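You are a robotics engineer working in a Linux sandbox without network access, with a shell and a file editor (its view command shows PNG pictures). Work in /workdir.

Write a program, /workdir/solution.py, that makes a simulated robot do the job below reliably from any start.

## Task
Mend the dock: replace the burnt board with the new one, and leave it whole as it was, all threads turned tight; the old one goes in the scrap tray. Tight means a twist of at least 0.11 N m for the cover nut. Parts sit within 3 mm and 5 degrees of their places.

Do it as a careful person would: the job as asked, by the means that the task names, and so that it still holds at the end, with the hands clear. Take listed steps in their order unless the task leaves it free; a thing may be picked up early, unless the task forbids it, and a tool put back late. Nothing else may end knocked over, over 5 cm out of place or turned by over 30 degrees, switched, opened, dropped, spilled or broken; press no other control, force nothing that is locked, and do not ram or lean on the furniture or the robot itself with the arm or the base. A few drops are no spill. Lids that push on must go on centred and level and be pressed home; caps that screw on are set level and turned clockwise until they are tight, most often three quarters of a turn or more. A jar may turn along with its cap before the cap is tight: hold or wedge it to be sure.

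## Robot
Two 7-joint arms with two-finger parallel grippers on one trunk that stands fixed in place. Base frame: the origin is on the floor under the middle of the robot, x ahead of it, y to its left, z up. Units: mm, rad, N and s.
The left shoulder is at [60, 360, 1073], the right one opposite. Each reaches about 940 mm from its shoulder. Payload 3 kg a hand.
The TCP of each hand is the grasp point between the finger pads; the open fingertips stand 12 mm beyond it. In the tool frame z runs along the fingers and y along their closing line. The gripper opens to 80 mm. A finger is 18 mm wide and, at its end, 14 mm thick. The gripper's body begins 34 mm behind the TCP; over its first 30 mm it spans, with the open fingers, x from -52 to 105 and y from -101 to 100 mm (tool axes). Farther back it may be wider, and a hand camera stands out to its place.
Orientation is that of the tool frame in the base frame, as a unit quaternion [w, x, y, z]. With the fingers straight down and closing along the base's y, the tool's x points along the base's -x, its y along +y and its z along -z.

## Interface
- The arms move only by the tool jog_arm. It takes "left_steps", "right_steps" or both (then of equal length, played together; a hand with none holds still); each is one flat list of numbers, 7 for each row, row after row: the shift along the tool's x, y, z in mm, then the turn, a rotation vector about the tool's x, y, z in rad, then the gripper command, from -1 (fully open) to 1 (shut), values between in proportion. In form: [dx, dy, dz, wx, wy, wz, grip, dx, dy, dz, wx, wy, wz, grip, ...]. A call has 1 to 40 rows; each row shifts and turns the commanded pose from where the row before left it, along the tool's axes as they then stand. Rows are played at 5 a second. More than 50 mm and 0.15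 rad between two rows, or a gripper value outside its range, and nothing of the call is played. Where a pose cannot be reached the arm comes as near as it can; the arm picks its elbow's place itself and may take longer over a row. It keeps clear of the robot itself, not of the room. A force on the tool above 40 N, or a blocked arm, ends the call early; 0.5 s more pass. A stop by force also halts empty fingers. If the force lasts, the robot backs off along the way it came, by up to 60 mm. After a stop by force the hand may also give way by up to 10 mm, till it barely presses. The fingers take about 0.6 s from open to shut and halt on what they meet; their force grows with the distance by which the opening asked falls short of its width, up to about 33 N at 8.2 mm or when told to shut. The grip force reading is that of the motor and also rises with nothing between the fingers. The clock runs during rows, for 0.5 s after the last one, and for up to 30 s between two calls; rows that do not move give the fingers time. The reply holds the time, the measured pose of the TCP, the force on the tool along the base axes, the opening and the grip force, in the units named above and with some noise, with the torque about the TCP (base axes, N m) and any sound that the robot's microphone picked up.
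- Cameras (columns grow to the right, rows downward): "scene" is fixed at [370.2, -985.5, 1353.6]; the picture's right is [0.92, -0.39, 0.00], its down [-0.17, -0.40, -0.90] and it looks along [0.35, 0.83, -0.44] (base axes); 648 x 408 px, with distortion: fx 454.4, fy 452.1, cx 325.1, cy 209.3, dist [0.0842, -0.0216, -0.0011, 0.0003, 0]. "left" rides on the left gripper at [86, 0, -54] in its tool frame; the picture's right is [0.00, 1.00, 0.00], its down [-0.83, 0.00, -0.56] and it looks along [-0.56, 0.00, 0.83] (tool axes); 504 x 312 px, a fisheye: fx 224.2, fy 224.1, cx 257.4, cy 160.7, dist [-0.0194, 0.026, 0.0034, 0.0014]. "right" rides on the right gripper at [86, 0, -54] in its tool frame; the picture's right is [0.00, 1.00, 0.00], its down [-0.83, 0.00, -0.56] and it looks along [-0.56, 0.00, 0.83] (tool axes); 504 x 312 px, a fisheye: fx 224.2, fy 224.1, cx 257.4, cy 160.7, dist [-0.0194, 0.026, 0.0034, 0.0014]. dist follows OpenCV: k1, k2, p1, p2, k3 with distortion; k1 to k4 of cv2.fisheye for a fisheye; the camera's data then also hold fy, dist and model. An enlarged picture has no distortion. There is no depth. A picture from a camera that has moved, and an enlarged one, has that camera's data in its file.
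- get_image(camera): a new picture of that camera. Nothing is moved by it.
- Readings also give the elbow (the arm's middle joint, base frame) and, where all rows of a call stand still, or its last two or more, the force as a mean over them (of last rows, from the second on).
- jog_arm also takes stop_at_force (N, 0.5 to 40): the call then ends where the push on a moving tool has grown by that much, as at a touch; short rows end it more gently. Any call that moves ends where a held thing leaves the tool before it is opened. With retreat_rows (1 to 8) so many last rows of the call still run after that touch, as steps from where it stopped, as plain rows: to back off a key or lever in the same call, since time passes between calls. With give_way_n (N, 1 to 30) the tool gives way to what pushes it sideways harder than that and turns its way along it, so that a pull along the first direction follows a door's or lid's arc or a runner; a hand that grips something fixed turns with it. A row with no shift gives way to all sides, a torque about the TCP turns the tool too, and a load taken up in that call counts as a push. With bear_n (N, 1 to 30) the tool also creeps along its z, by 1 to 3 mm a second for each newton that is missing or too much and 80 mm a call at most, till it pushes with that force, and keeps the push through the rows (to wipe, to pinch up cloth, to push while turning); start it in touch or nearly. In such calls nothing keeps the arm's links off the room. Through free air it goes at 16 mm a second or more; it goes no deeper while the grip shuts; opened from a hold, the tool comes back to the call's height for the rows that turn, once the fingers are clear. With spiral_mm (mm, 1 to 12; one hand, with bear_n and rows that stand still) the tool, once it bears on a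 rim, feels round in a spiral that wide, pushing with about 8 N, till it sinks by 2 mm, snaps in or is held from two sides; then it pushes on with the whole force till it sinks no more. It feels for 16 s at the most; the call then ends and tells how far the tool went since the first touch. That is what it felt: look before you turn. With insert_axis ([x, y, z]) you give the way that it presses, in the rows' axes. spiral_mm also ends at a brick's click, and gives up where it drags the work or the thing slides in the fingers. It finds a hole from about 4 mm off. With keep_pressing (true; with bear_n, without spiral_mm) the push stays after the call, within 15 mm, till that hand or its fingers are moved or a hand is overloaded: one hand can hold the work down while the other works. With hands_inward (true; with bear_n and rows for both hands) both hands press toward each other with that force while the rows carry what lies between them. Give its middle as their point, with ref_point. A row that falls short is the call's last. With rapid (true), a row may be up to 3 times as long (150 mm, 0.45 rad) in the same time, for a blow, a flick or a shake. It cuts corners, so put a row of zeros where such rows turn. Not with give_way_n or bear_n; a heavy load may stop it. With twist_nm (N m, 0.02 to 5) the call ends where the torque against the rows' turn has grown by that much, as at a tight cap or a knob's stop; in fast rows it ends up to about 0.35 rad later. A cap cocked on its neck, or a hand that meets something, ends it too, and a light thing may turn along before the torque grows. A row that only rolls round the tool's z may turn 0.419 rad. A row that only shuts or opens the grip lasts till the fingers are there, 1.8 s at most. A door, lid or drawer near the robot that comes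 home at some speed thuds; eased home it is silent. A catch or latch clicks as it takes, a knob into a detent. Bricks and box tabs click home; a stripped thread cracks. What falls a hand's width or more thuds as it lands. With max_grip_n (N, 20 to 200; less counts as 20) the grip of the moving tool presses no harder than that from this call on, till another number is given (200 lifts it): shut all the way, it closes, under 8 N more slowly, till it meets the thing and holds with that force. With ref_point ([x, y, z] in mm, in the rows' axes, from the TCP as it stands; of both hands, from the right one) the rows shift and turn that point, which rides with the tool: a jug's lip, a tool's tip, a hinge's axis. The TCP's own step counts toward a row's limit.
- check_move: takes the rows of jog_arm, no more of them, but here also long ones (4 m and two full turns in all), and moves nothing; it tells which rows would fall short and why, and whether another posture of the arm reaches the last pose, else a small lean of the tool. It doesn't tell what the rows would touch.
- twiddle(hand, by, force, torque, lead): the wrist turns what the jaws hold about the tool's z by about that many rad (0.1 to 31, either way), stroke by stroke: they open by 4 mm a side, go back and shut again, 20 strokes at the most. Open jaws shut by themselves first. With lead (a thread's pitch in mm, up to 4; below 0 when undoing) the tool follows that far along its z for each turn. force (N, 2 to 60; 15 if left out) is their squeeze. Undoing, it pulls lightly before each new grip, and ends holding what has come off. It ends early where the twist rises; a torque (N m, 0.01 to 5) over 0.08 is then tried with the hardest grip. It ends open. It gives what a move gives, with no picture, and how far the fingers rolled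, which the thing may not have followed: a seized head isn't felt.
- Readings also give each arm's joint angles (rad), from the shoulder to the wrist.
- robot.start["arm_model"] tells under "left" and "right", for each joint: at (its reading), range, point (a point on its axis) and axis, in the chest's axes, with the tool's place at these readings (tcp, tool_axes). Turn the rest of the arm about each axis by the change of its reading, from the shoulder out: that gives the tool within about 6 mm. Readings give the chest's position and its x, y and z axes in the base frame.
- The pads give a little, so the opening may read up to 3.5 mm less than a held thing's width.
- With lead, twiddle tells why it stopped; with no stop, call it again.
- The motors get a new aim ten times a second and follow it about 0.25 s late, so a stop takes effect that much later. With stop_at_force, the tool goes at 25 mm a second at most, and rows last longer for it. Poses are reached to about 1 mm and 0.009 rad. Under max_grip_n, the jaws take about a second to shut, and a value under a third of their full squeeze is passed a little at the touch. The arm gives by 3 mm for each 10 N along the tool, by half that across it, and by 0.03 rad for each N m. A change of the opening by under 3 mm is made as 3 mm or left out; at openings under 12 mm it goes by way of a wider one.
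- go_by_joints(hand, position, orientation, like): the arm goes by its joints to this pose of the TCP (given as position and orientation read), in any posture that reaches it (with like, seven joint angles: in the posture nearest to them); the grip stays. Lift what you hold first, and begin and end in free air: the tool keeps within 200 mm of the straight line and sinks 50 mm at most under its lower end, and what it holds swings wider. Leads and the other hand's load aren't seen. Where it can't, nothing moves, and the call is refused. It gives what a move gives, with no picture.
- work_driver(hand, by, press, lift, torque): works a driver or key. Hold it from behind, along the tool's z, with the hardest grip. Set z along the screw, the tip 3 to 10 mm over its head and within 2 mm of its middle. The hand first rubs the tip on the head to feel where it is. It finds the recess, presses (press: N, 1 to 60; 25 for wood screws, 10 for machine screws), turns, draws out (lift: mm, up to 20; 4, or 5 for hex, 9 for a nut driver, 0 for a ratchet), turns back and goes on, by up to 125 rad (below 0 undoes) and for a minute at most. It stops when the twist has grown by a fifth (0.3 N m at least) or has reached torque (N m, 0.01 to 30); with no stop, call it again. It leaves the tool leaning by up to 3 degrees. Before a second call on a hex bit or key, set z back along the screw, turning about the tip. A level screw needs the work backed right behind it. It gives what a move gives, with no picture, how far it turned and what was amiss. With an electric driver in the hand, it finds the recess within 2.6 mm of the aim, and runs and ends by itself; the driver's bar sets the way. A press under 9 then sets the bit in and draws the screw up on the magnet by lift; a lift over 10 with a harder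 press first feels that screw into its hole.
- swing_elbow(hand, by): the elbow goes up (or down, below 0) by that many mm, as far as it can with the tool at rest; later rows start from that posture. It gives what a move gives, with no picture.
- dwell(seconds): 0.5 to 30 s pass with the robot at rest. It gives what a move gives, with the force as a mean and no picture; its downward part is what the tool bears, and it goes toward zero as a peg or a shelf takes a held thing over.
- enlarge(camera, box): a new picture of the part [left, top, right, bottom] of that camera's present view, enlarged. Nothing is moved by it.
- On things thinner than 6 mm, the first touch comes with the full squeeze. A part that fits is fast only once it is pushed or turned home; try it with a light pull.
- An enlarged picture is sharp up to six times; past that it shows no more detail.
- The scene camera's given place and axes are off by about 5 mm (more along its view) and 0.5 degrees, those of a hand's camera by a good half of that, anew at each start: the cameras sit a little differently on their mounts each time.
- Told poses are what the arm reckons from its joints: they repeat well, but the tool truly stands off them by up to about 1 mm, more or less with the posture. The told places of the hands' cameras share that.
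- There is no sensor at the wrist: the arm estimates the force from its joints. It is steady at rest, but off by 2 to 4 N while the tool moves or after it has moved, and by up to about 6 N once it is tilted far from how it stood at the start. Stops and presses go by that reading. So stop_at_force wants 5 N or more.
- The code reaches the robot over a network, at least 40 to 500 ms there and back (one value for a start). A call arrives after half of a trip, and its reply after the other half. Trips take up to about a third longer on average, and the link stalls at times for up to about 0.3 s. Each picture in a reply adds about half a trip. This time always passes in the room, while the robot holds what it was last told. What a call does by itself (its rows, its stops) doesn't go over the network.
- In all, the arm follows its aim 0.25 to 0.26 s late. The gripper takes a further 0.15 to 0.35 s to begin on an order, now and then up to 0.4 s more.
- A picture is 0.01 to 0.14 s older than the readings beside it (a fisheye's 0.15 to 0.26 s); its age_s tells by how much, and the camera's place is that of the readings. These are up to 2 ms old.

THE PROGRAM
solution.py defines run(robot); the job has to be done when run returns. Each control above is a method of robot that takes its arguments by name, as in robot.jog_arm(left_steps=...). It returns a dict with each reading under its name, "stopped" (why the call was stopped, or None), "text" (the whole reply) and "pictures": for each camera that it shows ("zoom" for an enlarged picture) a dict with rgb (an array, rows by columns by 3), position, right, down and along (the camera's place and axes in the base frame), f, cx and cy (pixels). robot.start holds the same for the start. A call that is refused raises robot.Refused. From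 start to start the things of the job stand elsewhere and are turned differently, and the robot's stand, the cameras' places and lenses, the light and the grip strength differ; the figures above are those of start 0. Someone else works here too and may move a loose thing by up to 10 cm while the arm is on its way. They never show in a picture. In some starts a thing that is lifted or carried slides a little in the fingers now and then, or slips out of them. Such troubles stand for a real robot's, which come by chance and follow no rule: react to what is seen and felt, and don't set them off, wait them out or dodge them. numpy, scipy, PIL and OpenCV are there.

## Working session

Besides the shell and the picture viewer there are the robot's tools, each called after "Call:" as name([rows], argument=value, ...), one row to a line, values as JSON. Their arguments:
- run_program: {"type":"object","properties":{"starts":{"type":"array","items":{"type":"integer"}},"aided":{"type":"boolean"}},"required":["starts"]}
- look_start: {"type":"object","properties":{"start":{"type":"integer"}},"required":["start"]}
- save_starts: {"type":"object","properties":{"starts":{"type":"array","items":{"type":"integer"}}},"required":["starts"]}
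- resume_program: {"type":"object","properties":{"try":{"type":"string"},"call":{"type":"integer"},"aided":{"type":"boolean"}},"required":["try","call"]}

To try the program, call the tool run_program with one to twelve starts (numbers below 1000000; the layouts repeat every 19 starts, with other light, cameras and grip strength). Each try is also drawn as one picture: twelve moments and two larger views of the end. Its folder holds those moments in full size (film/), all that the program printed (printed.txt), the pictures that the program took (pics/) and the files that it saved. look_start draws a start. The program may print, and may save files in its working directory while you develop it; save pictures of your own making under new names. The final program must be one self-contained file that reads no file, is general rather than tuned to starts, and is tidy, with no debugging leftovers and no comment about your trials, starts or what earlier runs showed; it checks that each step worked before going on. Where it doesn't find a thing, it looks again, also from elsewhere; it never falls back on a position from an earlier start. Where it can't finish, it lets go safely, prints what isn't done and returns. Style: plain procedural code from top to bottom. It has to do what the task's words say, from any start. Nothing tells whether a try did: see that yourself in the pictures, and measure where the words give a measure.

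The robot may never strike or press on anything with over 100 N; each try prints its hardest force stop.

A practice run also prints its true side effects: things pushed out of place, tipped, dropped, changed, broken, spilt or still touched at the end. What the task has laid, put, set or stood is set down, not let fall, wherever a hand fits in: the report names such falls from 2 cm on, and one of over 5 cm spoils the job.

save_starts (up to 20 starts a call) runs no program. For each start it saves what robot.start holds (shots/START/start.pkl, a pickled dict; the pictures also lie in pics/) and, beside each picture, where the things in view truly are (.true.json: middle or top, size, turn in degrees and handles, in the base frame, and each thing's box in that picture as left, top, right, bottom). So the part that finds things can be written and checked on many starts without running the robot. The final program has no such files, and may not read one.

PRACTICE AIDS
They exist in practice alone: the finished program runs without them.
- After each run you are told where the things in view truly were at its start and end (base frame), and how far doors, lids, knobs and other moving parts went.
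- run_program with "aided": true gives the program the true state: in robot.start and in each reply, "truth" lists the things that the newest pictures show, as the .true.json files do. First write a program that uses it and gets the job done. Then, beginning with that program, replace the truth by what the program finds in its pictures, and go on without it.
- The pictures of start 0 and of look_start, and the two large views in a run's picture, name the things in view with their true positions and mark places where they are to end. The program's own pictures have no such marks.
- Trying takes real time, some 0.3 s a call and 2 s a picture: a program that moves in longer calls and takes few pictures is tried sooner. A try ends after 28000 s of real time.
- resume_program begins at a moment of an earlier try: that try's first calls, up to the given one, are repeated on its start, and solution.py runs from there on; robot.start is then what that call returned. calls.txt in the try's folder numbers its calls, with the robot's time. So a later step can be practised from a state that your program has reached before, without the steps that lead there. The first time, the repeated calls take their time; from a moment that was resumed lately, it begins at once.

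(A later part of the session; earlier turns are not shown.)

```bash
        best = max(best, fit_from(view, THINGS[name]["model"], pose @ own["hold"], spread, None, loose),
                   key=lambda fit: fit[1])
        if best[1] > SURE + 0.15:
            break
    if best[0] is None:
        raise Setback(f"the {name} was not seen in the fingers")
    own["hold"] = inverse(pose) @ best[0]


def find_dock(hand):
    """Find the closed dock from high up and note where its parts must be."""
    rest, lookouts = parking(hand), ([30, -400, -40], [130, -250, -40], [130, -480, -10])
    for bench in BENCH_GUESS + np.array([0, -40, 40, -80, 80]):
        for lookout in lookouts:
            stand = pose_at(rest[:3, 3] + lookout)
            go(hand, stand)
            best = None, SURE + 0.1
            for guess in candidates([look(hand)], "cover", stand[:3, 3] + [200, 0, 0], 300,
                                    [bench + MAT_THICKNESS + RIM_HEIGHT]):
                fit = fit_thing(look(hand, outline_at("cover", guess)), "cover", guess, 10.0)
                if tilt_of(fit[0]) < 4 and fit[1] > best[1]:
                    best = fit
                    break
            if best[0] is not None:
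                yaw = wrap(yaw_of(best[0]) + 90, 180) - 90
                places["housing"] = pose_at(best[0][:3, 3] - [0, 0, RIM_HEIGHT], yaw)
                seats.update({"cover": pose_at([0, 0, RIM_HEIGHT]), "shield": pose_at([0, 0, 4.8]),
                              "burnt board": pose_at([0, 0, 10]), "left nut": pose_at([-STUD_X, 0, COVER_TOP]),
                              "right nut": pose_at([STUD_X, 0, COVER_TOP])})
                places.update({name: places["housing"] @ seat for name, seat in seats.items()})
                return
    raise Stuck("the dock was not found")


def calibrate(hand):
    """Find the camera's true mount by looking at the dock while the wrist rolls."""
    own = hands[hand]
    name = "cover" if is_seated("cover", 3.0) else "housing"
    set_jaws(hand, 80)
    for _ in range(4):
        cameras, poses = [], []
        own["mount"] = np.eye(4)
        stand = within_reach(hand, raised(places["housing"], 98), 25.0)
        for roll in (0, 100, 50, -50, -100):
            travel(hand, pose_at(stand[:3, 3], middle_yaw(hand, stand) + roll))
            view = look(hand, outline_at(name, places[name]))
            pose = recognise(view, name, places[name])
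            if pose is not None:
                cameras.append(view["told"])
                poses.append(pose)
        if len(poses) >= 3:
            pose, mount, misfit = solve_mount(cameras, poses)
            if misfit < 1.5:
                break
        else:
            before = places[name]
            search(hand, name, before[:3, 3])
            pose, places[name] = places[name], before
        note_place("housing", pose_at([*pose[:2, 3], mat_height()], yaw_of(pose)))
    else:
        raise Stuck(f"the {hand} camera could not be calibrated")
    housing = pose_at(pose[:3, 3] - [0, 0, RIM_HEIGHT if name == "cover" else 0], yaw_of(pose))
    rise = mat_height() - housing[2, 3] if any(other["calibrated"] for other in hands.values()) else 0.0
    own.update(mount=mount, calibrated=True)
    raise_camera(hand, rise)
    note_place("housing", raised(housing, rise))


def raise_camera(hand, rise):
    own = hands[hand]
    own["mount"] = inverse(own["camera"]) @ raised(own["camera"] @ own["mount"], rise)


def feel_height(hand):
    """Touch the cover with the fingertips, which settles how high the camera sits on the hand."""
    set_jaws(hand, THINGS["cover"]["opening"])
    for _ in range(3):
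        locate_dock(hand)
        touch = pose_at(places["housing"][:3, 3] + [0, 0, COVER_TOP + FINGERTIP], yaw_of(places["housing"]))
        if abs(wrap(yaw_of(touch) - yaw_of(hand_pose(hand)))) > 90:
            touch = touch @ pose_at([0, 0, 0], 180)
        go(hand, raised(touch, 35))
        rise = lower(hand, raised(touch, -14), slow=26.0) - 14
        go(hand, raised(touch, 45))
        if abs(rise) < 12:
            raise_camera(hand, rise)
            note_place("housing", raised(places["housing"], rise))
            return
    raise Stuck("the cover was not felt where it was seen")


# ---------------------------------------------------------------- free places

def free_spots(hand, name, yaws):
    """Poses at which the part could lie on bare mat or bench, the handiest first."""
    step, kind, dock = 3.0, THINGS[name], places["housing"][:3, 3]
    grid = np.stack(np.meshgrid(np.arange(-240, 150, step), np.arange(-210, 560, step), [0.0], indexing="ij"), -1)
    grid = grid[:, :, 0] + dock
    mat, wood = np.zeros((2,) + grid.shape[:2], np.uint8)
    for offset in (0, 260):
        view = overview(hand, dock + [-20, offset, 0])
        for ground, colour, depth in ((mat, "mat", 0), (wood, "wood", MAT_THICKNESS)):
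            ground |= sample(likeness(view, colour, 1.0) * view["seen"], to_pixels(view, grid - [0, 0, depth])) > 0.5
    near = np.ones((5, 5), np.uint8)
    free = mat | wood | (cv2.dilate(mat, near) & cv2.dilate(wood, near))
    for other, pose in places.items():
        cells = (carry_points(pose, TOPS[other])[:, 1::-1] - grid[0, 0, 1::-1]) / step
        cv2.fillConvexPoly(free, cv2.convexHull(np.round(cells).astype(np.int32)), 0)
    room = cv2.distanceTransform(np.pad(free, 1), cv2.DIST_L2, 5)[1:-1, 1:-1] * step
    half = np.maximum(corners_of(kind["model"])[:, :2].max(axis=0), [9, kind["opening"] / 2 + 14])
    axis = np.arange(-32, 33) * step
    spots = []
    for rank, yaw in enumerate(yaws):
        cells = np.stack(np.meshgrid(axis, axis, [0.0], indexing="ij"), -1)[:, :, 0]
        shape = (np.abs(carry_points(pose_at([0, 0, 0], -yaw), cells)[..., :2]) <= half + 1).all(axis=-1)
        margin = cv2.erode(room, shape.astype(np.uint8), borderValue=0)
        on_mat = cv2.filter2D(np.float32(mat), -1, np.float32(shape / shape.sum()))
        cost = (np.linalg.norm(grid[..., :2] - dock[:2], axis=-1) - 8 * np.minimum(margin, 25) + 40 * rank
                + 400 * ((on_mat > 0.005) & (on_mat < 0.995)))
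        for i, j in 2 * np.argwhere(margin[::2, ::2] >= 3):
            spots.append((cost[i, j], grid[i, j] - [0, 0, MAT_THICKNESS * (on_mat[i, j] < 0.005)], yaw))
    return [pose_at(point, yaw) for _, point, yaw in sorted(spots, key=lambda spot: spot[0])]
E
cat > src/f_job.py <<'E'


# ---------------------------------------------------------------- handling parts

def grip_of(name, turn):
    return pose_at(THINGS[name]["grip"], turn)


def grip_turns(name):
    return (0, 180) if THINGS[name]["period"] else (0, -45, 45, -90, 90, -135, 135, 180)


def best_hand(pose):
    """The hand at work if it reaches the pose with ease, else the one that reaches it better."""
    if reach_left(state["working"], pose) >= 20:
        return state["working"]
    return max(hands, key=lambda hand: reach_left(hand, pose))


def grasp_pose(hand, name, turn):
    """How the hand can take the part as it lies, leaning as little off it as reach and room allow; or None."""
    square, tops = places[name] @ grip_of(name, turn), known_tops(name)
    level = pose_at(square[:3, 3], yaw_of(square))
    slant = offset_between(level, square)[3:] * (tilt_of(square) > 2.5)
    axis = np.cross([0, 0, 1], toward_shoulder(hand, level)) @ level[:3, :3]
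    for lean in (0, 3, 6, 9):
        for share in (1.0, 0.5, 0.0):
            pose = level @ turned(slant * share + axis * lean)
            pose = raised(pose, 20 * np.sin(np.radians(np.linalg.norm(slant * (1 - share) - axis * lean))))
            if can_work(hand, pose, tops):
                return pose
    return None


def ways_to_take(name):
    """The hands and turns with which the part can be taken, the easiest first."""
    ways = []
    for hand in hands:
        for turn in grip_turns(name):
            pose = grasp_pose(hand, name, turn)
            if pose is not None:
                ease = (min(reach_left(hand, pose), 20) + min(roll_left(hand, pose), 40) / 8
                        - tilt_of(inverse(places[name]) @ pose) + 6 * (hand == state["working"]))
                ways.append((ease, hand, turn))
    if not ways:
        raise Stuck(f"no hand can take the {name} where it lies")
    return [way[1:] for way in sorted(ways, key=lambda way: -way[0])]


def take(hand, name, turn):
    """Measure the part once more, take it and lift it a little."""
    kind, own = THINGS[name], hands[hand]
    set_jaws(hand, kind["opening"])
    locate(hand, name, yaw_of(places[name]) + turn)
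    if not kind["period"]:
        pose, score = measure_round(hand, NUT, places[name], 5.0)
        if score < SURE:
            raise Setback(f"the {name} was not seen from two sides")
        places[name] = pose
    grasp = grasp_pose(hand, name, turn)
    if grasp is None:
        raise Setback(f"the {name} lies otherwise than planned for")
    travel(hand, grasp @ pose_at([0, 0, 25]))
    above = hands[hand]["aim"]
    go(hand, grasp @ pose_at([0, 0, 22]), step=4.0, guarded=True)
    if lower(hand, grasp) > 3.5:
        go(hand, above)
        raise Setback(f"the fingers met something on their way down to the {name}")
    set_jaws(hand, 0)
    if abs(jaw_width(hand) - kind["width"]) > 2.5:
        set_jaws(hand, kind["opening"])
        go(hand, above)
        raise Setback(f"the fingers did not close on the {name}")
    hold = offset_between(pose_at([0, 0, 0], turn), inverse(places[name]) @ hand_pose(hand))
    hold *= [1, 0, 1, 0, 1, 0] if kind["period"] else [0, 0, 1, 0, 0, 0]
    own.update(load=name, source=places[name], hold=inverse(nudged(pose_at([0, 0, 0], turn), hold[None])[0]))
    lift(hand, kind["entry"] + 4)


def lift(hand, height):
    goal = raised(hands[hand]["aim"], height)
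    if not any(go(hand, goal, step=3.0, guarded=True) for _ in range(3)):
        raise Setback(f"the {hands[hand]['load']} did not come free")


def release(hand):
    own = hands[hand]
    name, own["load"] = own["load"], None
    places[name] = hand_pose(hand) @ own["hold"]
    set_jaws(hand, THINGS[name]["opening"])
    go(hand, within_reach(hand, raised(own["aim"], 30), 3.0), step=10.0)


def set_down(hand, spot):
    """Carry the load to a level place, lower it till it rests and let go."""
    own = hands[hand]
    name, grip = own["load"], spot @ inverse(own["hold"])
    goal = pose_at(grip[:3, 3], yaw_of(grip))
    if can_work(hand, grip, known_tops(name)):
        goal = grip
    travel(hand, goal)
    lower(hand, goal, beyond=14.0, slow=8.0)
    release(hand)
    places[name] = pose_at([*places[name][:2, 3], spot[2, 3]], yaw_of(places[name]))


def choose_spot(hand, name, turn, yaws, also=lambda spot: True):
    tops = known_tops(name)
    spots = free_spots(hand, name, yaws)
    for spare in (40, 7):
        for spot in spots:
            pose = spot @ grip_of(name, turn)
            if reach_left(hand, pose) >= spare and can_work(hand, pose, tops) and also(spot):
                return spot
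    raise Stuck(f"there is no free place for the {name}")


def spot_in_tray(hand, turn):
    """Where this hand can lay a board in the tray, with its bulky side kept over the dock; or None."""
    tray, tops = places["tray"], known_tops("burnt board")
    x, y, _ = tray[:3, 3] - places["housing"][:3, 3]
    outline = [[i * length, j * width, 0] for i in (-1, 1) for j in (-1, 1) for length, width in ((30, 21), (12, 30))]
    offsets, spots = np.arange(-20, 21, 4), []
    for swing in (0, -10, 10, -20, 20):
        for point in carry_points(tray, [[i, j, TRAY_FLOOR[2]] for i in offsets for j in offsets]):
            spot = pose_at(point, np.degrees(np.arctan2(y, x)) + swing - turn)
            room = (TRAY_FLOOR[:2] - np.abs(carry_points(inverse(tray) @ spot, outline)[:, :2])).min()
            pose = spot @ grip_of("burnt board", turn)
            if room >= 4 and can_work(hand, pose, tops):
                spots.append((min(room, 12) + min(reach_left(hand, pose), 20) - abs(swing) / 5, spot))
    return max(spots, key=lambda spot: spot[0])[1] if spots else None


def lay_in_tray(hand, turn):
    """Lay the load in the tray, after making sure where the tray is."""
    for _ in range(4):
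        spot = spot_in_tray(hand, turn)
        if spot is None:
            raise Setback("the tray is out of this hand's reach")
        travel(hand, raised(spot @ grip_of("burnt board", turn), 36))
        before = places["tray"]
        tray = recognise(without_load(hand, look(hand)), "tray", before)
        if tray is None:
            search(hand, "tray", before[:3, 3])
        elif apart(tray, before) > 3:
            places["tray"] = tray
        else:
            return set_down(hand, spot)
    raise Setback("the tray was not where it had been seen")


def push_home(hand, name, seat):
    """Lower the load into its seat; where it lands on something, try again a little to each side."""
    entry, goal = THINGS[name]["entry"], seat @ inverse(hands[hand]["hold"])
    around = [(0, 0)] + [(radius, angle) for radius in (0.6, 1.2) for angle in (0, 180, 90, 270, 45, 225, 135, 315)]
    for radius, angle in around:
        shifted = pose_at(carry_points(pose_at([0, 0, 0], yaw_of(seat) + angle), [radius, 0, 0])) @ goal
        align(hand, raised(shifted, entry + 2.5))
        if lower(hand, shifted, beyond=2.0, slow=entry + 3) < min(entry / 2, 2.0):
            return
    lift(hand, entry + 5)
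    raise Setback(f"the {name} did not go into its place")


def fit_in_dock(hand, name):
    """Carry the load over the housing, measure the one against the other and put it in."""
    own, entry = hands[hand], THINGS[name]["entry"]
    for stage in range(1 if name == "cover" else 2):
        goal = places["housing"] @ seats[name] @ inverse(own["hold"])
        if stage == 0:
            travel(hand, goal)
            if name == "cover":
                travel(hand, within_reach(hand, own["aim"] @ pose_at([45, 0, 0])))
        else:
            go(hand, raised(goal, own["aim"][2, 3] - goal[2, 3]))
            if lower(hand, raised(goal, entry + 6)) > 2:
                lift(hand, 10)
                raise Setback(f"the {name} met something on its way in")
        measure_hold(hand)
        if tilt_of(own["hold"]) > 5 or abs(inverse(own["hold"])[0, 3] - THINGS[name]["grip"][0]) > 8:
            raise Setback(f"the {name} sits askew in the fingers")
        view = without_load(hand, look(hand, outline_at("housing", places["housing"])))
        housing = recognise(view, "housing", places["housing"])
        if housing is None:
            raise Setback("the dock was not where it had been seen")
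        note_place("housing", housing)
    seat = places["housing"] @ seats[name]
    goal = seat @ inverse(own["hold"])
    go(hand, raised(goal, own["aim"][2, 3] - goal[2, 3]))
    push_home(hand, name, seat)
    release(hand)


def put_back(hand):
    """After a setback, lay whatever the hand still holds where it was taken from, or on a free place."""
    own = hands[hand]
    for _ in range(2):
        try:
            if own["load"]:
                set_down(hand, own["spare"])
        except Setback as setback:
            print(f"Setback: {setback}.")


def attempts(step, name, count=6):
    """Run a step until it reports that it is done."""
    for _ in range(count):
        try:
            if step(name):
                return
        except Setback as setback:
            print(f"Setback: {setback}.")
            put_back(state["working"])
    raise Stuck(f"the {name} could not be handled")


# ---------------------------------------------------------------- the steps of the job
# Each step makes one attempt and gives whether a last look showed it done.

def is_aside(name):
    x, y, z = (inverse(places["housing"]) @ places[name])[:3, 3]
    return (abs(x) > 75 or abs(y) > 55) and z < 10


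def is_in_tray(name):
    x, y, z = (inverse(places["tray"]) @ places[name])[:3, 3]
    return abs(x) < TRAY_FLOOR[0] - 15 and abs(y) < TRAY_FLOOR[1] - 15 and z < TRAY_FLOOR[2] + 6


def move_to_spot(name, yaws, also=lambda spot: True):
    hand, turn = ways_to_take(name)[0]
    use(hand)
    hands[hand]["spare"] = spot = choose_spot(hand, name, turn, yaws, also)
    take(hand, name, turn)
    set_down(hand, spot)
    locate(hand, name)


def set_aside(name):
    use(best_hand(raised(places["housing"], 60)))
    locate_dock(state["working"])
    yaw = yaw_of(places["housing"] @ seats[name])
    move_to_spot(name, [yaw])
    return is_aside(name)


def way_to(name, can_end):
    """A hand and turn that serve from where the part lies to its goal; it is moved nearer first if need be."""
    ends = [(hand, turn) for hand in hands for turn in grip_turns(name) if can_end(hand, turn)]
    if not ends:
        raise Stuck(f"no hand reaches the place for the {name}")
    for _ in range(3):
        for hand, turn in ways_to_take(name):
            pose = grasp_pose(hand, name, turn)
            if (hand, turn) in ends and abs(offset_between(places[name] @ grip_of(name, turn), pose)[4]) < 4:
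                use(hand)
                return hand, turn
        tops = known_tops(name)
        move_to_spot(name, yaw_of(places["housing"]) + np.array([0, 180, 90, -90]),
                     lambda spot: any(reach_left(hand, spot) > 20 and can_work(hand, spot @ grip_of(name, turn), tops)
                                      for hand, turn in ends))
    raise Stuck(f"the {name} could not be brought within reach")


def scrap(name):
    if "new board" not in seats:
        use(best_hand(raised(places["housing"], 60)))
        locate_dock(state["working"])
        turn = yaw_of(inverse(places["housing"]) @ locate(state["working"], name))
        seats["new board"] = seats[name] = seats[name] @ pose_at([0, 0, 0], 180 * round(turn / 180))
        search(state["working"], "tray", places.get("tray", places["housing"])[:3, 3])
    hand, turn = way_to(name, lambda hand, turn: spot_in_tray(hand, turn) is not None)
    hands[hand]["spare"] = choose_spot(hand, name, turn, [yaw_of(places[name])]) if is_seated(name, 3.0) else places[name]
    take(hand, name, turn)
    lay_in_tray(hand, turn)
    locate(hand, name, yaw_of(hands[hand]["aim"]))
    return is_in_tray(name)


def fit(name):
    use(best_hand(raised(places["housing"], 60)))
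    locate(state["working"], "housing")
    seat, tops = places["housing"] @ seats[name], known_tops(name)
    hand, turn = way_to(name, lambda hand, turn: can_work(hand, seat @ grip_of(name, turn), tops)
                        and reach_left(hand, seat) >= min(20, max(reach_left(other, seat) for other in hands)))
    level = is_aside(name) and tilt_of(places[name]) < 6
    hands[hand]["spare"] = None if level else choose_spot(hand, name, turn, [yaw_of(seat)])
    take(hand, name, turn)
    if level:
        hands[hand]["spare"] = pose_at(places[name][:3, 3], yaw_of(places[name]))
    fit_in_dock(hand, name)
    if name != "cover":
        locate(hand, "housing")
    locate(hand, name)
    return is_seated(name, 1.3 if name == "cover" else 1.0)


def grip_nut_on_stud(hand, nut):
    grasp = pose_at(nut[:3, 3] + THINGS["left nut"]["grip"], yaw_of(hands[hand]["aim"]))
    align(hand, raised(grasp, 13), 0.4)
    if lower(hand, grasp) > 2.5:
        go(hand, raised(grasp, 30))
        raise Setback("the fingers met something on their way down to the nut")


def twiddle(hand, by, **options):
    reply = call("twiddle", hand=hand, by=by, force=30, lead=THREAD_PITCH * np.sign(by), **options)
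    hands[hand].update(aim=hand_pose(hand), grip=1 - jaw_width(hand) / 40)
    return reply["stopped"] or ""


def unscrew(name):
    kind = THINGS[name]
    hand = best_hand(raised(places["housing"] @ seats[name], 30))
    use(hand)
    own = hands[hand]
    own["spare"] = spot = choose_spot(hand, name, 0, middle_yaw(hand, places[name]) + np.array([45, 0, -45, 90]) * SIDES[hand])
    locate_dock(hand)
    set_jaws(hand, kind["opening"])
    seat = places["housing"] @ seats[name]
    nut, score = measure_round(hand, NUT, seat, 3.0)
    if score < SURE:
        if measure_round(hand, STUD, seat, 0.3)[1] < SURE - 0.1:
            raise Setback(f"the {name} was not seen on its stud")
        locate(hand, name)
        return True
    grip_nut_on_stud(hand, nut)
    for _ in range(5):
        twiddle(hand, -31)
        if jaw_width(hand) < kind["width"] + 2.5:
            break
    else:
        go(hand, raised(own["aim"], 30))
        raise Setback(f"the {name} did not come off")
    own.update(load=name, grip=1.0, hold=inverse(grip_of(name, 0)))
    lift(hand, 8)
    set_down(hand, spot)
    locate(hand, name)
    return is_aside(name)


def screw_on(name):
    kind = THINGS[name]
    hand = best_hand(raised(places["housing"] @ seats[name], 30))
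    use(hand)
    own = hands[hand]
    locate_dock(hand)
    set_jaws(hand, kind["opening"])
    seat = places["housing"] @ seats[name]
    if apart(places[name], seat) < 4:
        nut, score = measure_round(hand, NUT, places[name], 4.0)
        if score < SURE:
            search(hand, name, seat[:3, 3])
            return False
        grip_nut_on_stud(hand, nut)
    else:
        hand, turn = way_to(name, lambda other, turn: other == hand)
        take(hand, name, turn)
        own["spare"] = places[name]
        stud, score = measure_round(hand, STUD, seat, 0.1)
        if score < SURE - 0.1:
            raise Setback(f"the stud for the {name} was not seen")
        measure_hold(hand)
        yaw = yaw_of(own["aim"] @ own["hold"])
        push_home(hand, name, pose_at(stud[:3, 3] + [0, 0, STUD_TOP - COVER_TOP - kind["entry"]], yaw))
        places[name], own["load"] = hand_pose(hand) @ own["hold"], None
    tight = any("rose to the torque" in twiddle(hand, 31, torque=TIGHT) for _ in range(4))
    set_jaws(hand, kind["opening"])
    go(hand, within_reach(hand, raised(own["aim"], 30), 3.0), step=10.0)
    locate_dock(hand)
    seat = places["housing"] @ seats[name]
    nut, score = measure_round(hand, NUT, seat, 3.0)
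    places[name] = nut
    return tight and score >= SURE and abs(nut[2, 3] - seat[2, 3]) < 1.5


TIGHT = 0.25


def prepare(robot):
    state.update(robot=robot, readings=dict(robot.start), working="left")
    places.clear()
    seats.clear()
    chest = pose_at(robot.start["chest position"])
    chest[:3, :3] = np.transpose(robot.start["chest axes"])
    for hand in SIDES:
        picture = robot.start["pictures"][hand]
        hands[hand] = dict(aim=hand_pose(hand), grip=-1.0, load=None, calibrated=False, mount=np.eye(4),
                           shoulder=carry_points(chest, robot.start["arm_model"][hand]["point"][0]),
                           camera=inverse(hand_pose(hand)) @ told_pose(picture), lens=lens_of(picture),
                           size=picture["rgb"].shape[1::-1], cast=colour_cast(np.asarray(picture["rgb"])))


def survey():
    """Find the dock, calibrate the hand that works at it, and find the tray and the new board."""
    park("right")
    find_dock("left")
    hand = best_hand(raised(places["housing"], 60))
    use(hand)
    feel_height(hand)
    dock = places["housing"][:3, 3]
    search(hand, "tray", dock + [0, -120, 0])
    use("left")
    search("left", "new board", dock + [0, 140, 0])


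def run(robot):
    prepare(robot)
    steps = [("unscrew the left nut", unscrew, "left nut"), ("unscrew the right nut", unscrew, "right nut"),
             ("lift off the cover", set_aside, "cover"), ("lift off the shield", set_aside, "shield"),
             ("scrap the burnt board", scrap, "burnt board"), ("fit the new board", fit, "new board"),
             ("put back the shield", fit, "shield"), ("put back the cover", fit, "cover"),
             ("tighten the left nut", screw_on, "left nut"), ("tighten the right nut", screw_on, "right nut")]
    try:
        survey()
        while steps:
            attempts(*steps[0][1:])
            steps.pop(0)
        print("The dock is mended.")
    except (Stuck, Setback, robot.Refused) as trouble:
        print(f"Stopped: {trouble}. Not done: {'; '.join(step[0] for step in steps)}.")
        put_back(state["working"])
    park(state["working"])
E
cat > dev/dbg.py <<'E'


# ---- development logging
import time as _t, sys as _sys, traceback as _tb
np.set_printoptions(precision=2,suppress=True,linewidth=200)
def _show(p): return 'None' if p is None else '%.2f %.2f %.2f y%.2f t%.2f'%(*p[:3,3],yaw_of(p),tilt_of(p))
def _fmt(a):
    if isinstance(a,np.ndarray): return '['+_show(a)+']' if a.shape==(4,4) else str(a) if a.size<7 else '..'
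    if isinstance(a,dict): return 'v%s'%a.get('n','')
    if isinstance(a,list):
        for k in ('NUT','STUD','COVER','SHIELD','HOUSING'):
            if a is globals()[k]: return k
        return '..'
    if isinstance(a,tuple): return '('+', '.join(_fmt(x) for x in a)+')'
    if isinstance(a,float): return '%.2f'%a
    if callable(a): return a.__name__
    return str(a)
_depth=[0];_n=[0]
def _log(*a): print('%6.1f'%state['readings']['clock'],' '*_depth[0]+' '.join(str(x) for x in a))
def _wrap(name,enter=False):
    f=globals()[name]
    def g(*a,**k):
        if enter: _log('>',name,*[_fmt(x) for x in a])
        _depth[0]+=1
        try: r=f(*a,**k)
        finally: _depth[0]-=1
        if not enter or r is not None: _log(name,*([] if enter else [_fmt(x) for x in a]),'->',_fmt(r))
        return r
    g.__name__=name;globals()[name]=g
_call=call
def call(control,**k):
    r=_call(control,**k);_n[0]+=1
    if control=='twiddle': _log('twiddle',k['by'],r['stopped'],r.get('fingers rolled'),_show(hand_pose(k['hand'])),jaw_width(k['hand']))
    elif r.get('stopped') or any('reach' in x for x in r):
        h=state['working'];_log('  stop:',r['stopped'],[x for x in r if 'reach' in x],_show(hand_pose(h)),jaw_width(h),'F',r.get(h+'_force'))
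    return r
_look=look;_meta=[]
def look(hand,corners=None):
    v=_look(hand,corners);v['n']=len(_meta)
    _meta.append(dict(n=v['n'],hand=hand,pose=hand_pose(hand),width=jaw_width(hand),mount=hands[hand]['mount'],cast=hands[hand]['cast'],told=v['told'],load=hands[hand]['load'],hold=hands[hand].get('hold'),clock=state['readings']['clock'],fits=[],truth=state['readings'].get('truth')))
    return v
_ff=fit_from
def fit_from(view,model,guess,spread,prior=None,prior_spread=None):
    r=_ff(view,model,guess,spread,prior,prior_spread)
    nm=[k for k,t in THINGS.items() if t['model'] is model];nm=nm[0] if nm else 'stud'
    _meta[view['n']]['fits'].append(dict(name=nm,guess=guess,pose=r[0],score=r[1],spread=spread,prior=prior,prior_spread=prior_spread))
    _log('  fit v%d'%view['n'],nm,_show(r[0]),'s%.2f'%r[1])
    return r
_mh=measure_hold
def measure_hold(hand):
    b=hands[hand]['hold'];_mh(hand);_log('hold',_show(inverse(hands[hand]['hold'])),'change',offset_between(b,hands[hand]['hold']))
_al=align
def align(hand,goal,tolerance=0.3):
    n=_n[0];_al(hand,goal,tolerance);_log('align',_n[0]-n,offset_between(goal,hand_pose(hand)))
_is=is_seated
def is_seated(name,slack=1.0):
    r=_is(name,slack)
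    if slack<2: _log('SEATED',name,r,offset_between(places['housing']@seats[name],places[name]))
    return r
for _k in 'unscrew set_aside scrap fit screw_on take set_down lay_in_tray fit_in_dock push_home calibrate feel_height search find_dock park move_to_spot put_back'.split(): _wrap(_k,True)
for _k in 'lower measure_round choose_spot solve_mount way_to raise_camera'.split(): _wrap(_k)
_run=run
def run(robot):
    import pickle,io,contextlib
    t=_t.time();buf=open('log.txt','w',buffering=1)
    with contextlib.redirect_stdout(buf):
        try: _run(robot)
        except BaseException: print(_tb.format_exc())
    buf.close();pickle.dump(_meta,open('meta.pkl','wb'))
    L=open('log.txt').read().split('\n')
    print('\n'.join(l for l in L if l and not l[:6].replace('.','').strip().isdigit())[-1500:]);print('real',round(_t.time()-t))
E
cat > dev/build.sh <<'E'
#!/bin/bash
cd /workdir; cat src/[a-f]_*.py > final.py
if [ "$1" = final ]; then cp final.py solution.py; else cat final.py dev/dbg.py $2 > solution.py; fi
python3 -c "import ast;ast.parse(open('solution.py').read())" && python3 -c "exec(open('solution.py').read())" && wc -l final.py
E
chmod +x dev/build.sh; dev/build.sh; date
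```

```text
1463 final.py
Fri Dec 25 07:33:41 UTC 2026
```

```bash
cd /workdir && ls && wc -l src/*.py final.py solution.py dev/dbg.py && cat dev/build.sh
```

```text
dev
final.py
pics
runs
shots
solution.py
src
start0
    51 src/a_head.py
    75 src/b_models.py
   386 src/c_vision.py
   216 src/d_robot.py
   312 src/e_look.py
   423 src/f_job.py
  1463 final.py
  1534 solution.py
    71 dev/dbg.py
  4531 total
#!/bin/bash
cd /workdir; cat src/[a-f]_*.py > final.py
if [ "$1" = final ]; then cp final.py solution.py; else cat final.py dev/dbg.py $2 > solution.py; fi
python3 -c "import ast;ast.parse(open('solution.py').read())" && python3 -c "exec(open('solution.py').read())" && wc -l final.py
```

```bash
cd /workdir && cat src/a_head.py src/b_models.py
```

```text
"""Mend the dock: open it, scrap the burnt board, fit the new one, close it and tighten the nuts.

Parts are found by fitting simple solid models to the pictures of the hand cameras.
Lengths are in mm and angles in degrees; a pose is a 4 x 4 matrix in the base frame.
"""
import cv2
import numpy as np
from scipy.optimize import least_squares
from scipy.spatial.transform import Rotation


# ---------------------------------------------------------------- geometry

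def pose_at(position, yaw=0.0):
    pose = np.eye(4)
    pose[:3, :3] = Rotation.from_euler("z", yaw, degrees=True).as_matrix()
    pose[:3, 3] = position
    return pose


def turned(rotation_vector, position=(0, 0, 0)):
    pose = pose_at(position)
    pose[:3, :3] = Rotation.from_rotvec(rotation_vector, degrees=True).as_matrix()
    return pose


def carry_points(pose, points):
    return np.asarray(points, float) @ pose[:3, :3].T + pose[:3, 3]


def raised(pose, height):
    return pose_at([0, 0, height]) @ pose


def wrap(angle, period=360.0):
    return (angle + period / 2) % period - period / 2


def yaw_of(pose):
    return np.degrees(np.arctan2(-pose[0, 1], pose[1, 1]))


def tilt_of(pose):
    return np.degrees(np.arccos(min(1.0, abs(pose[2, 2]))))


def apart(pose, other):
    return np.linalg.norm(pose[:2, 3] - other[:2, 3])


inverse = np.linalg.inv


# ---------------------------------------------------------------- part models
# A model is a list of upright prisms in the part's own frame, z = 0 at its foot.
# A prism with a colour is looked for in the pictures; its weight tells how much it counts.

def prism(outline, low, high, colour, weight):
    outline = np.array(outline, float)
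    sides = np.roll(outline, -1, 0) - outline
    normals = sides[:, ::-1] * [1, -1] / np.linalg.norm(sides, axis=1)[:, None]
    planes = [[*n, 0, n @ p] for n, p in zip(normals, outline)] + [[0, 0, 1, high + 0.03], [0, 0, -1, -low]]
    return dict(outline=outline, normals=normals, planes=np.array(planes), low=low, high=high,
                colour=colour, weight=weight)


def box(x, y, length, width, low, high, colour=None, weight=0.0):
    corners = np.array([[1, 1], [-1, 1], [-1, -1], [1, -1]]) * [length / 2, width / 2] + [x, y]
    return prism(corners, low, high, colour, weight)


def disc(x, y, diameter, low, high, colour=None, weight=0.0):
    count = int(np.clip(diameter * 2, 6, 24))
    angles = np.arange(count) * 2 * np.pi / count
    radius = diameter / 2 / np.cos(np.pi / count)
    return prism(np.c_[x + radius * np.cos(angles), y + radius * np.sin(angles)], low, high, colour, weight)


def corners_of(model):
    return np.array([[*point, z] for solid in model for point in solid["outline"] for z in (solid["low"], solid["high"])])


def board_model(transformer, capacitors):
    return ([box(0, 0, 60, 42, 0, 1.6, "pcb", 2),
             box(-3, 0, 19.8, 19.8, 1.6, 15.4, transformer, 2),
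             box(-3, 0, 20.3, 6.7, 1.6, 15.8, "no " + transformer, 0.5),
             box(-23, -6, 8.8, 18, 1.6, 8.2, "white", 1.5)]
            + [disc(19, y, 7.6, 1.6, 11.9, capacitors, 0.5) for y in (-12, -2)]
            + [disc(x, 16, 4, 1.6, 1.6, "no pcb", 0.1) for x in (-25, 25)])


STUD_X, HOLE_PITCH, THREAD_PITCH, MAT_THICKNESS = 56.0, 7.92, 0.8, 8.0
RIM_HEIGHT, COVER_TOP, STUD_TOP = 35.0, 39.0, 47.0

NUT = [disc(0, 0, 18, 2.5, 11, "black", 1), disc(0, 0, 5.6, 11, 11, "dark", 0.1), disc(0, 0, 13, 0, 2.5)]
STUD = [disc(0, 0, 5, -2, 7.2, "no cover", 1), disc(0, 0, 3.1, 7.2, 8), box(0, 0, 30, 30, -4, 0)]
COVER = ([box(0, 0, 140, 100, 0, 4, "cover", 3)]
         + [box(0, y, 55, 12, 4, 22) for y in (-20.5, 20.5)]
         + [box(x, 0, 3.2, 8.2, 4, 4.5, "gold", 0.25) for x in (-12, -4, 4, 12)])
SHIELD = ([box(0, 0, 69.2, 51.4, 0, 26.9), box(0, 0, 69.2, 51.4, 27, 27, "grey", 1)]
          + [disc(HOLE_PITCH * i, HOLE_PITCH * j, 1.9, 27.05, 27.05, "dark", 0.04)
             for i in range(-3, 4) for j in range(-2, 3)])
WALLS = [(0, 48.5, 134, 3), (0, -48.5, 134, 3), (68.5, 0, 3, 94), (-68.5, 0, 3, 94)]
HOUSING = ([box(*wall, 0, RIM_HEIGHT - 0.1) for wall in WALLS]
           + [box(*wall, RIM_HEIGHT, RIM_HEIGHT, "light", 0.5) for wall in WALLS]
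           + [disc(x, 0, 12, 0, RIM_HEIGHT) for x in (-STUD_X, STUD_X)]
           + [disc(x, 0, 5, RIM_HEIGHT, STUD_TOP) for x in (-STUD_X, STUD_X)])
TRAY_WALLS = [box(*wall, 0, 24) for wall in ((0, 47.5, 115, 5), (0, -47.5, 115, 5), (55, 0, 5, 100), (-55, 0, 5, 100))]
TRAY_FLOOR = (52.0, 45.0, 4.0)

# model: what is fitted; rough: what is searched for from afar; solid: what the hand keeps clear of;
# period: the turn after which it looks the same; slant: how far from level it is looked for;
# grip: the grasp point; width, opening: of the jaws, holding and open; entry: its way down into its seat.
BOARD = dict(period=360, slant=5.0, grip=[-3, 0, 17.5], width=19.5, opening=31, entry=7.0)
NUT_KIND = dict(model=NUT, period=0, slant=0.1, grip=[0, 0, 13.5], width=16.6, opening=30, entry=3.0)
THINGS = {
    "housing": dict(model=HOUSING, rough=[box(0, 0, 140, 100, 0, RIM_HEIGHT, "grey", 1)], period=180, slant=0.2),
    "tray": dict(model=[box(0, 0, 114, 99, 0, 23.5, "red", 1)], solid=TRAY_WALLS, period=180, slant=0.2),
    "cover": dict(model=COVER, period=180, slant=2.0, grip=[0, 0, 19], width=52.7, opening=70, entry=12.0),
    "shield": dict(model=SHIELD, rough=SHIELD[:2], period=180, slant=2.0, grip=[0, 0, 28], width=51.3, opening=58,
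                   entry=6.5),
    "burnt board": dict(BOARD, model=board_model("brown", "black")),
    "new board": dict(BOARD, model=board_model("yellow", "blue")),
    "left nut": NUT_KIND,
    "right nut": NUT_KIND,
}
```

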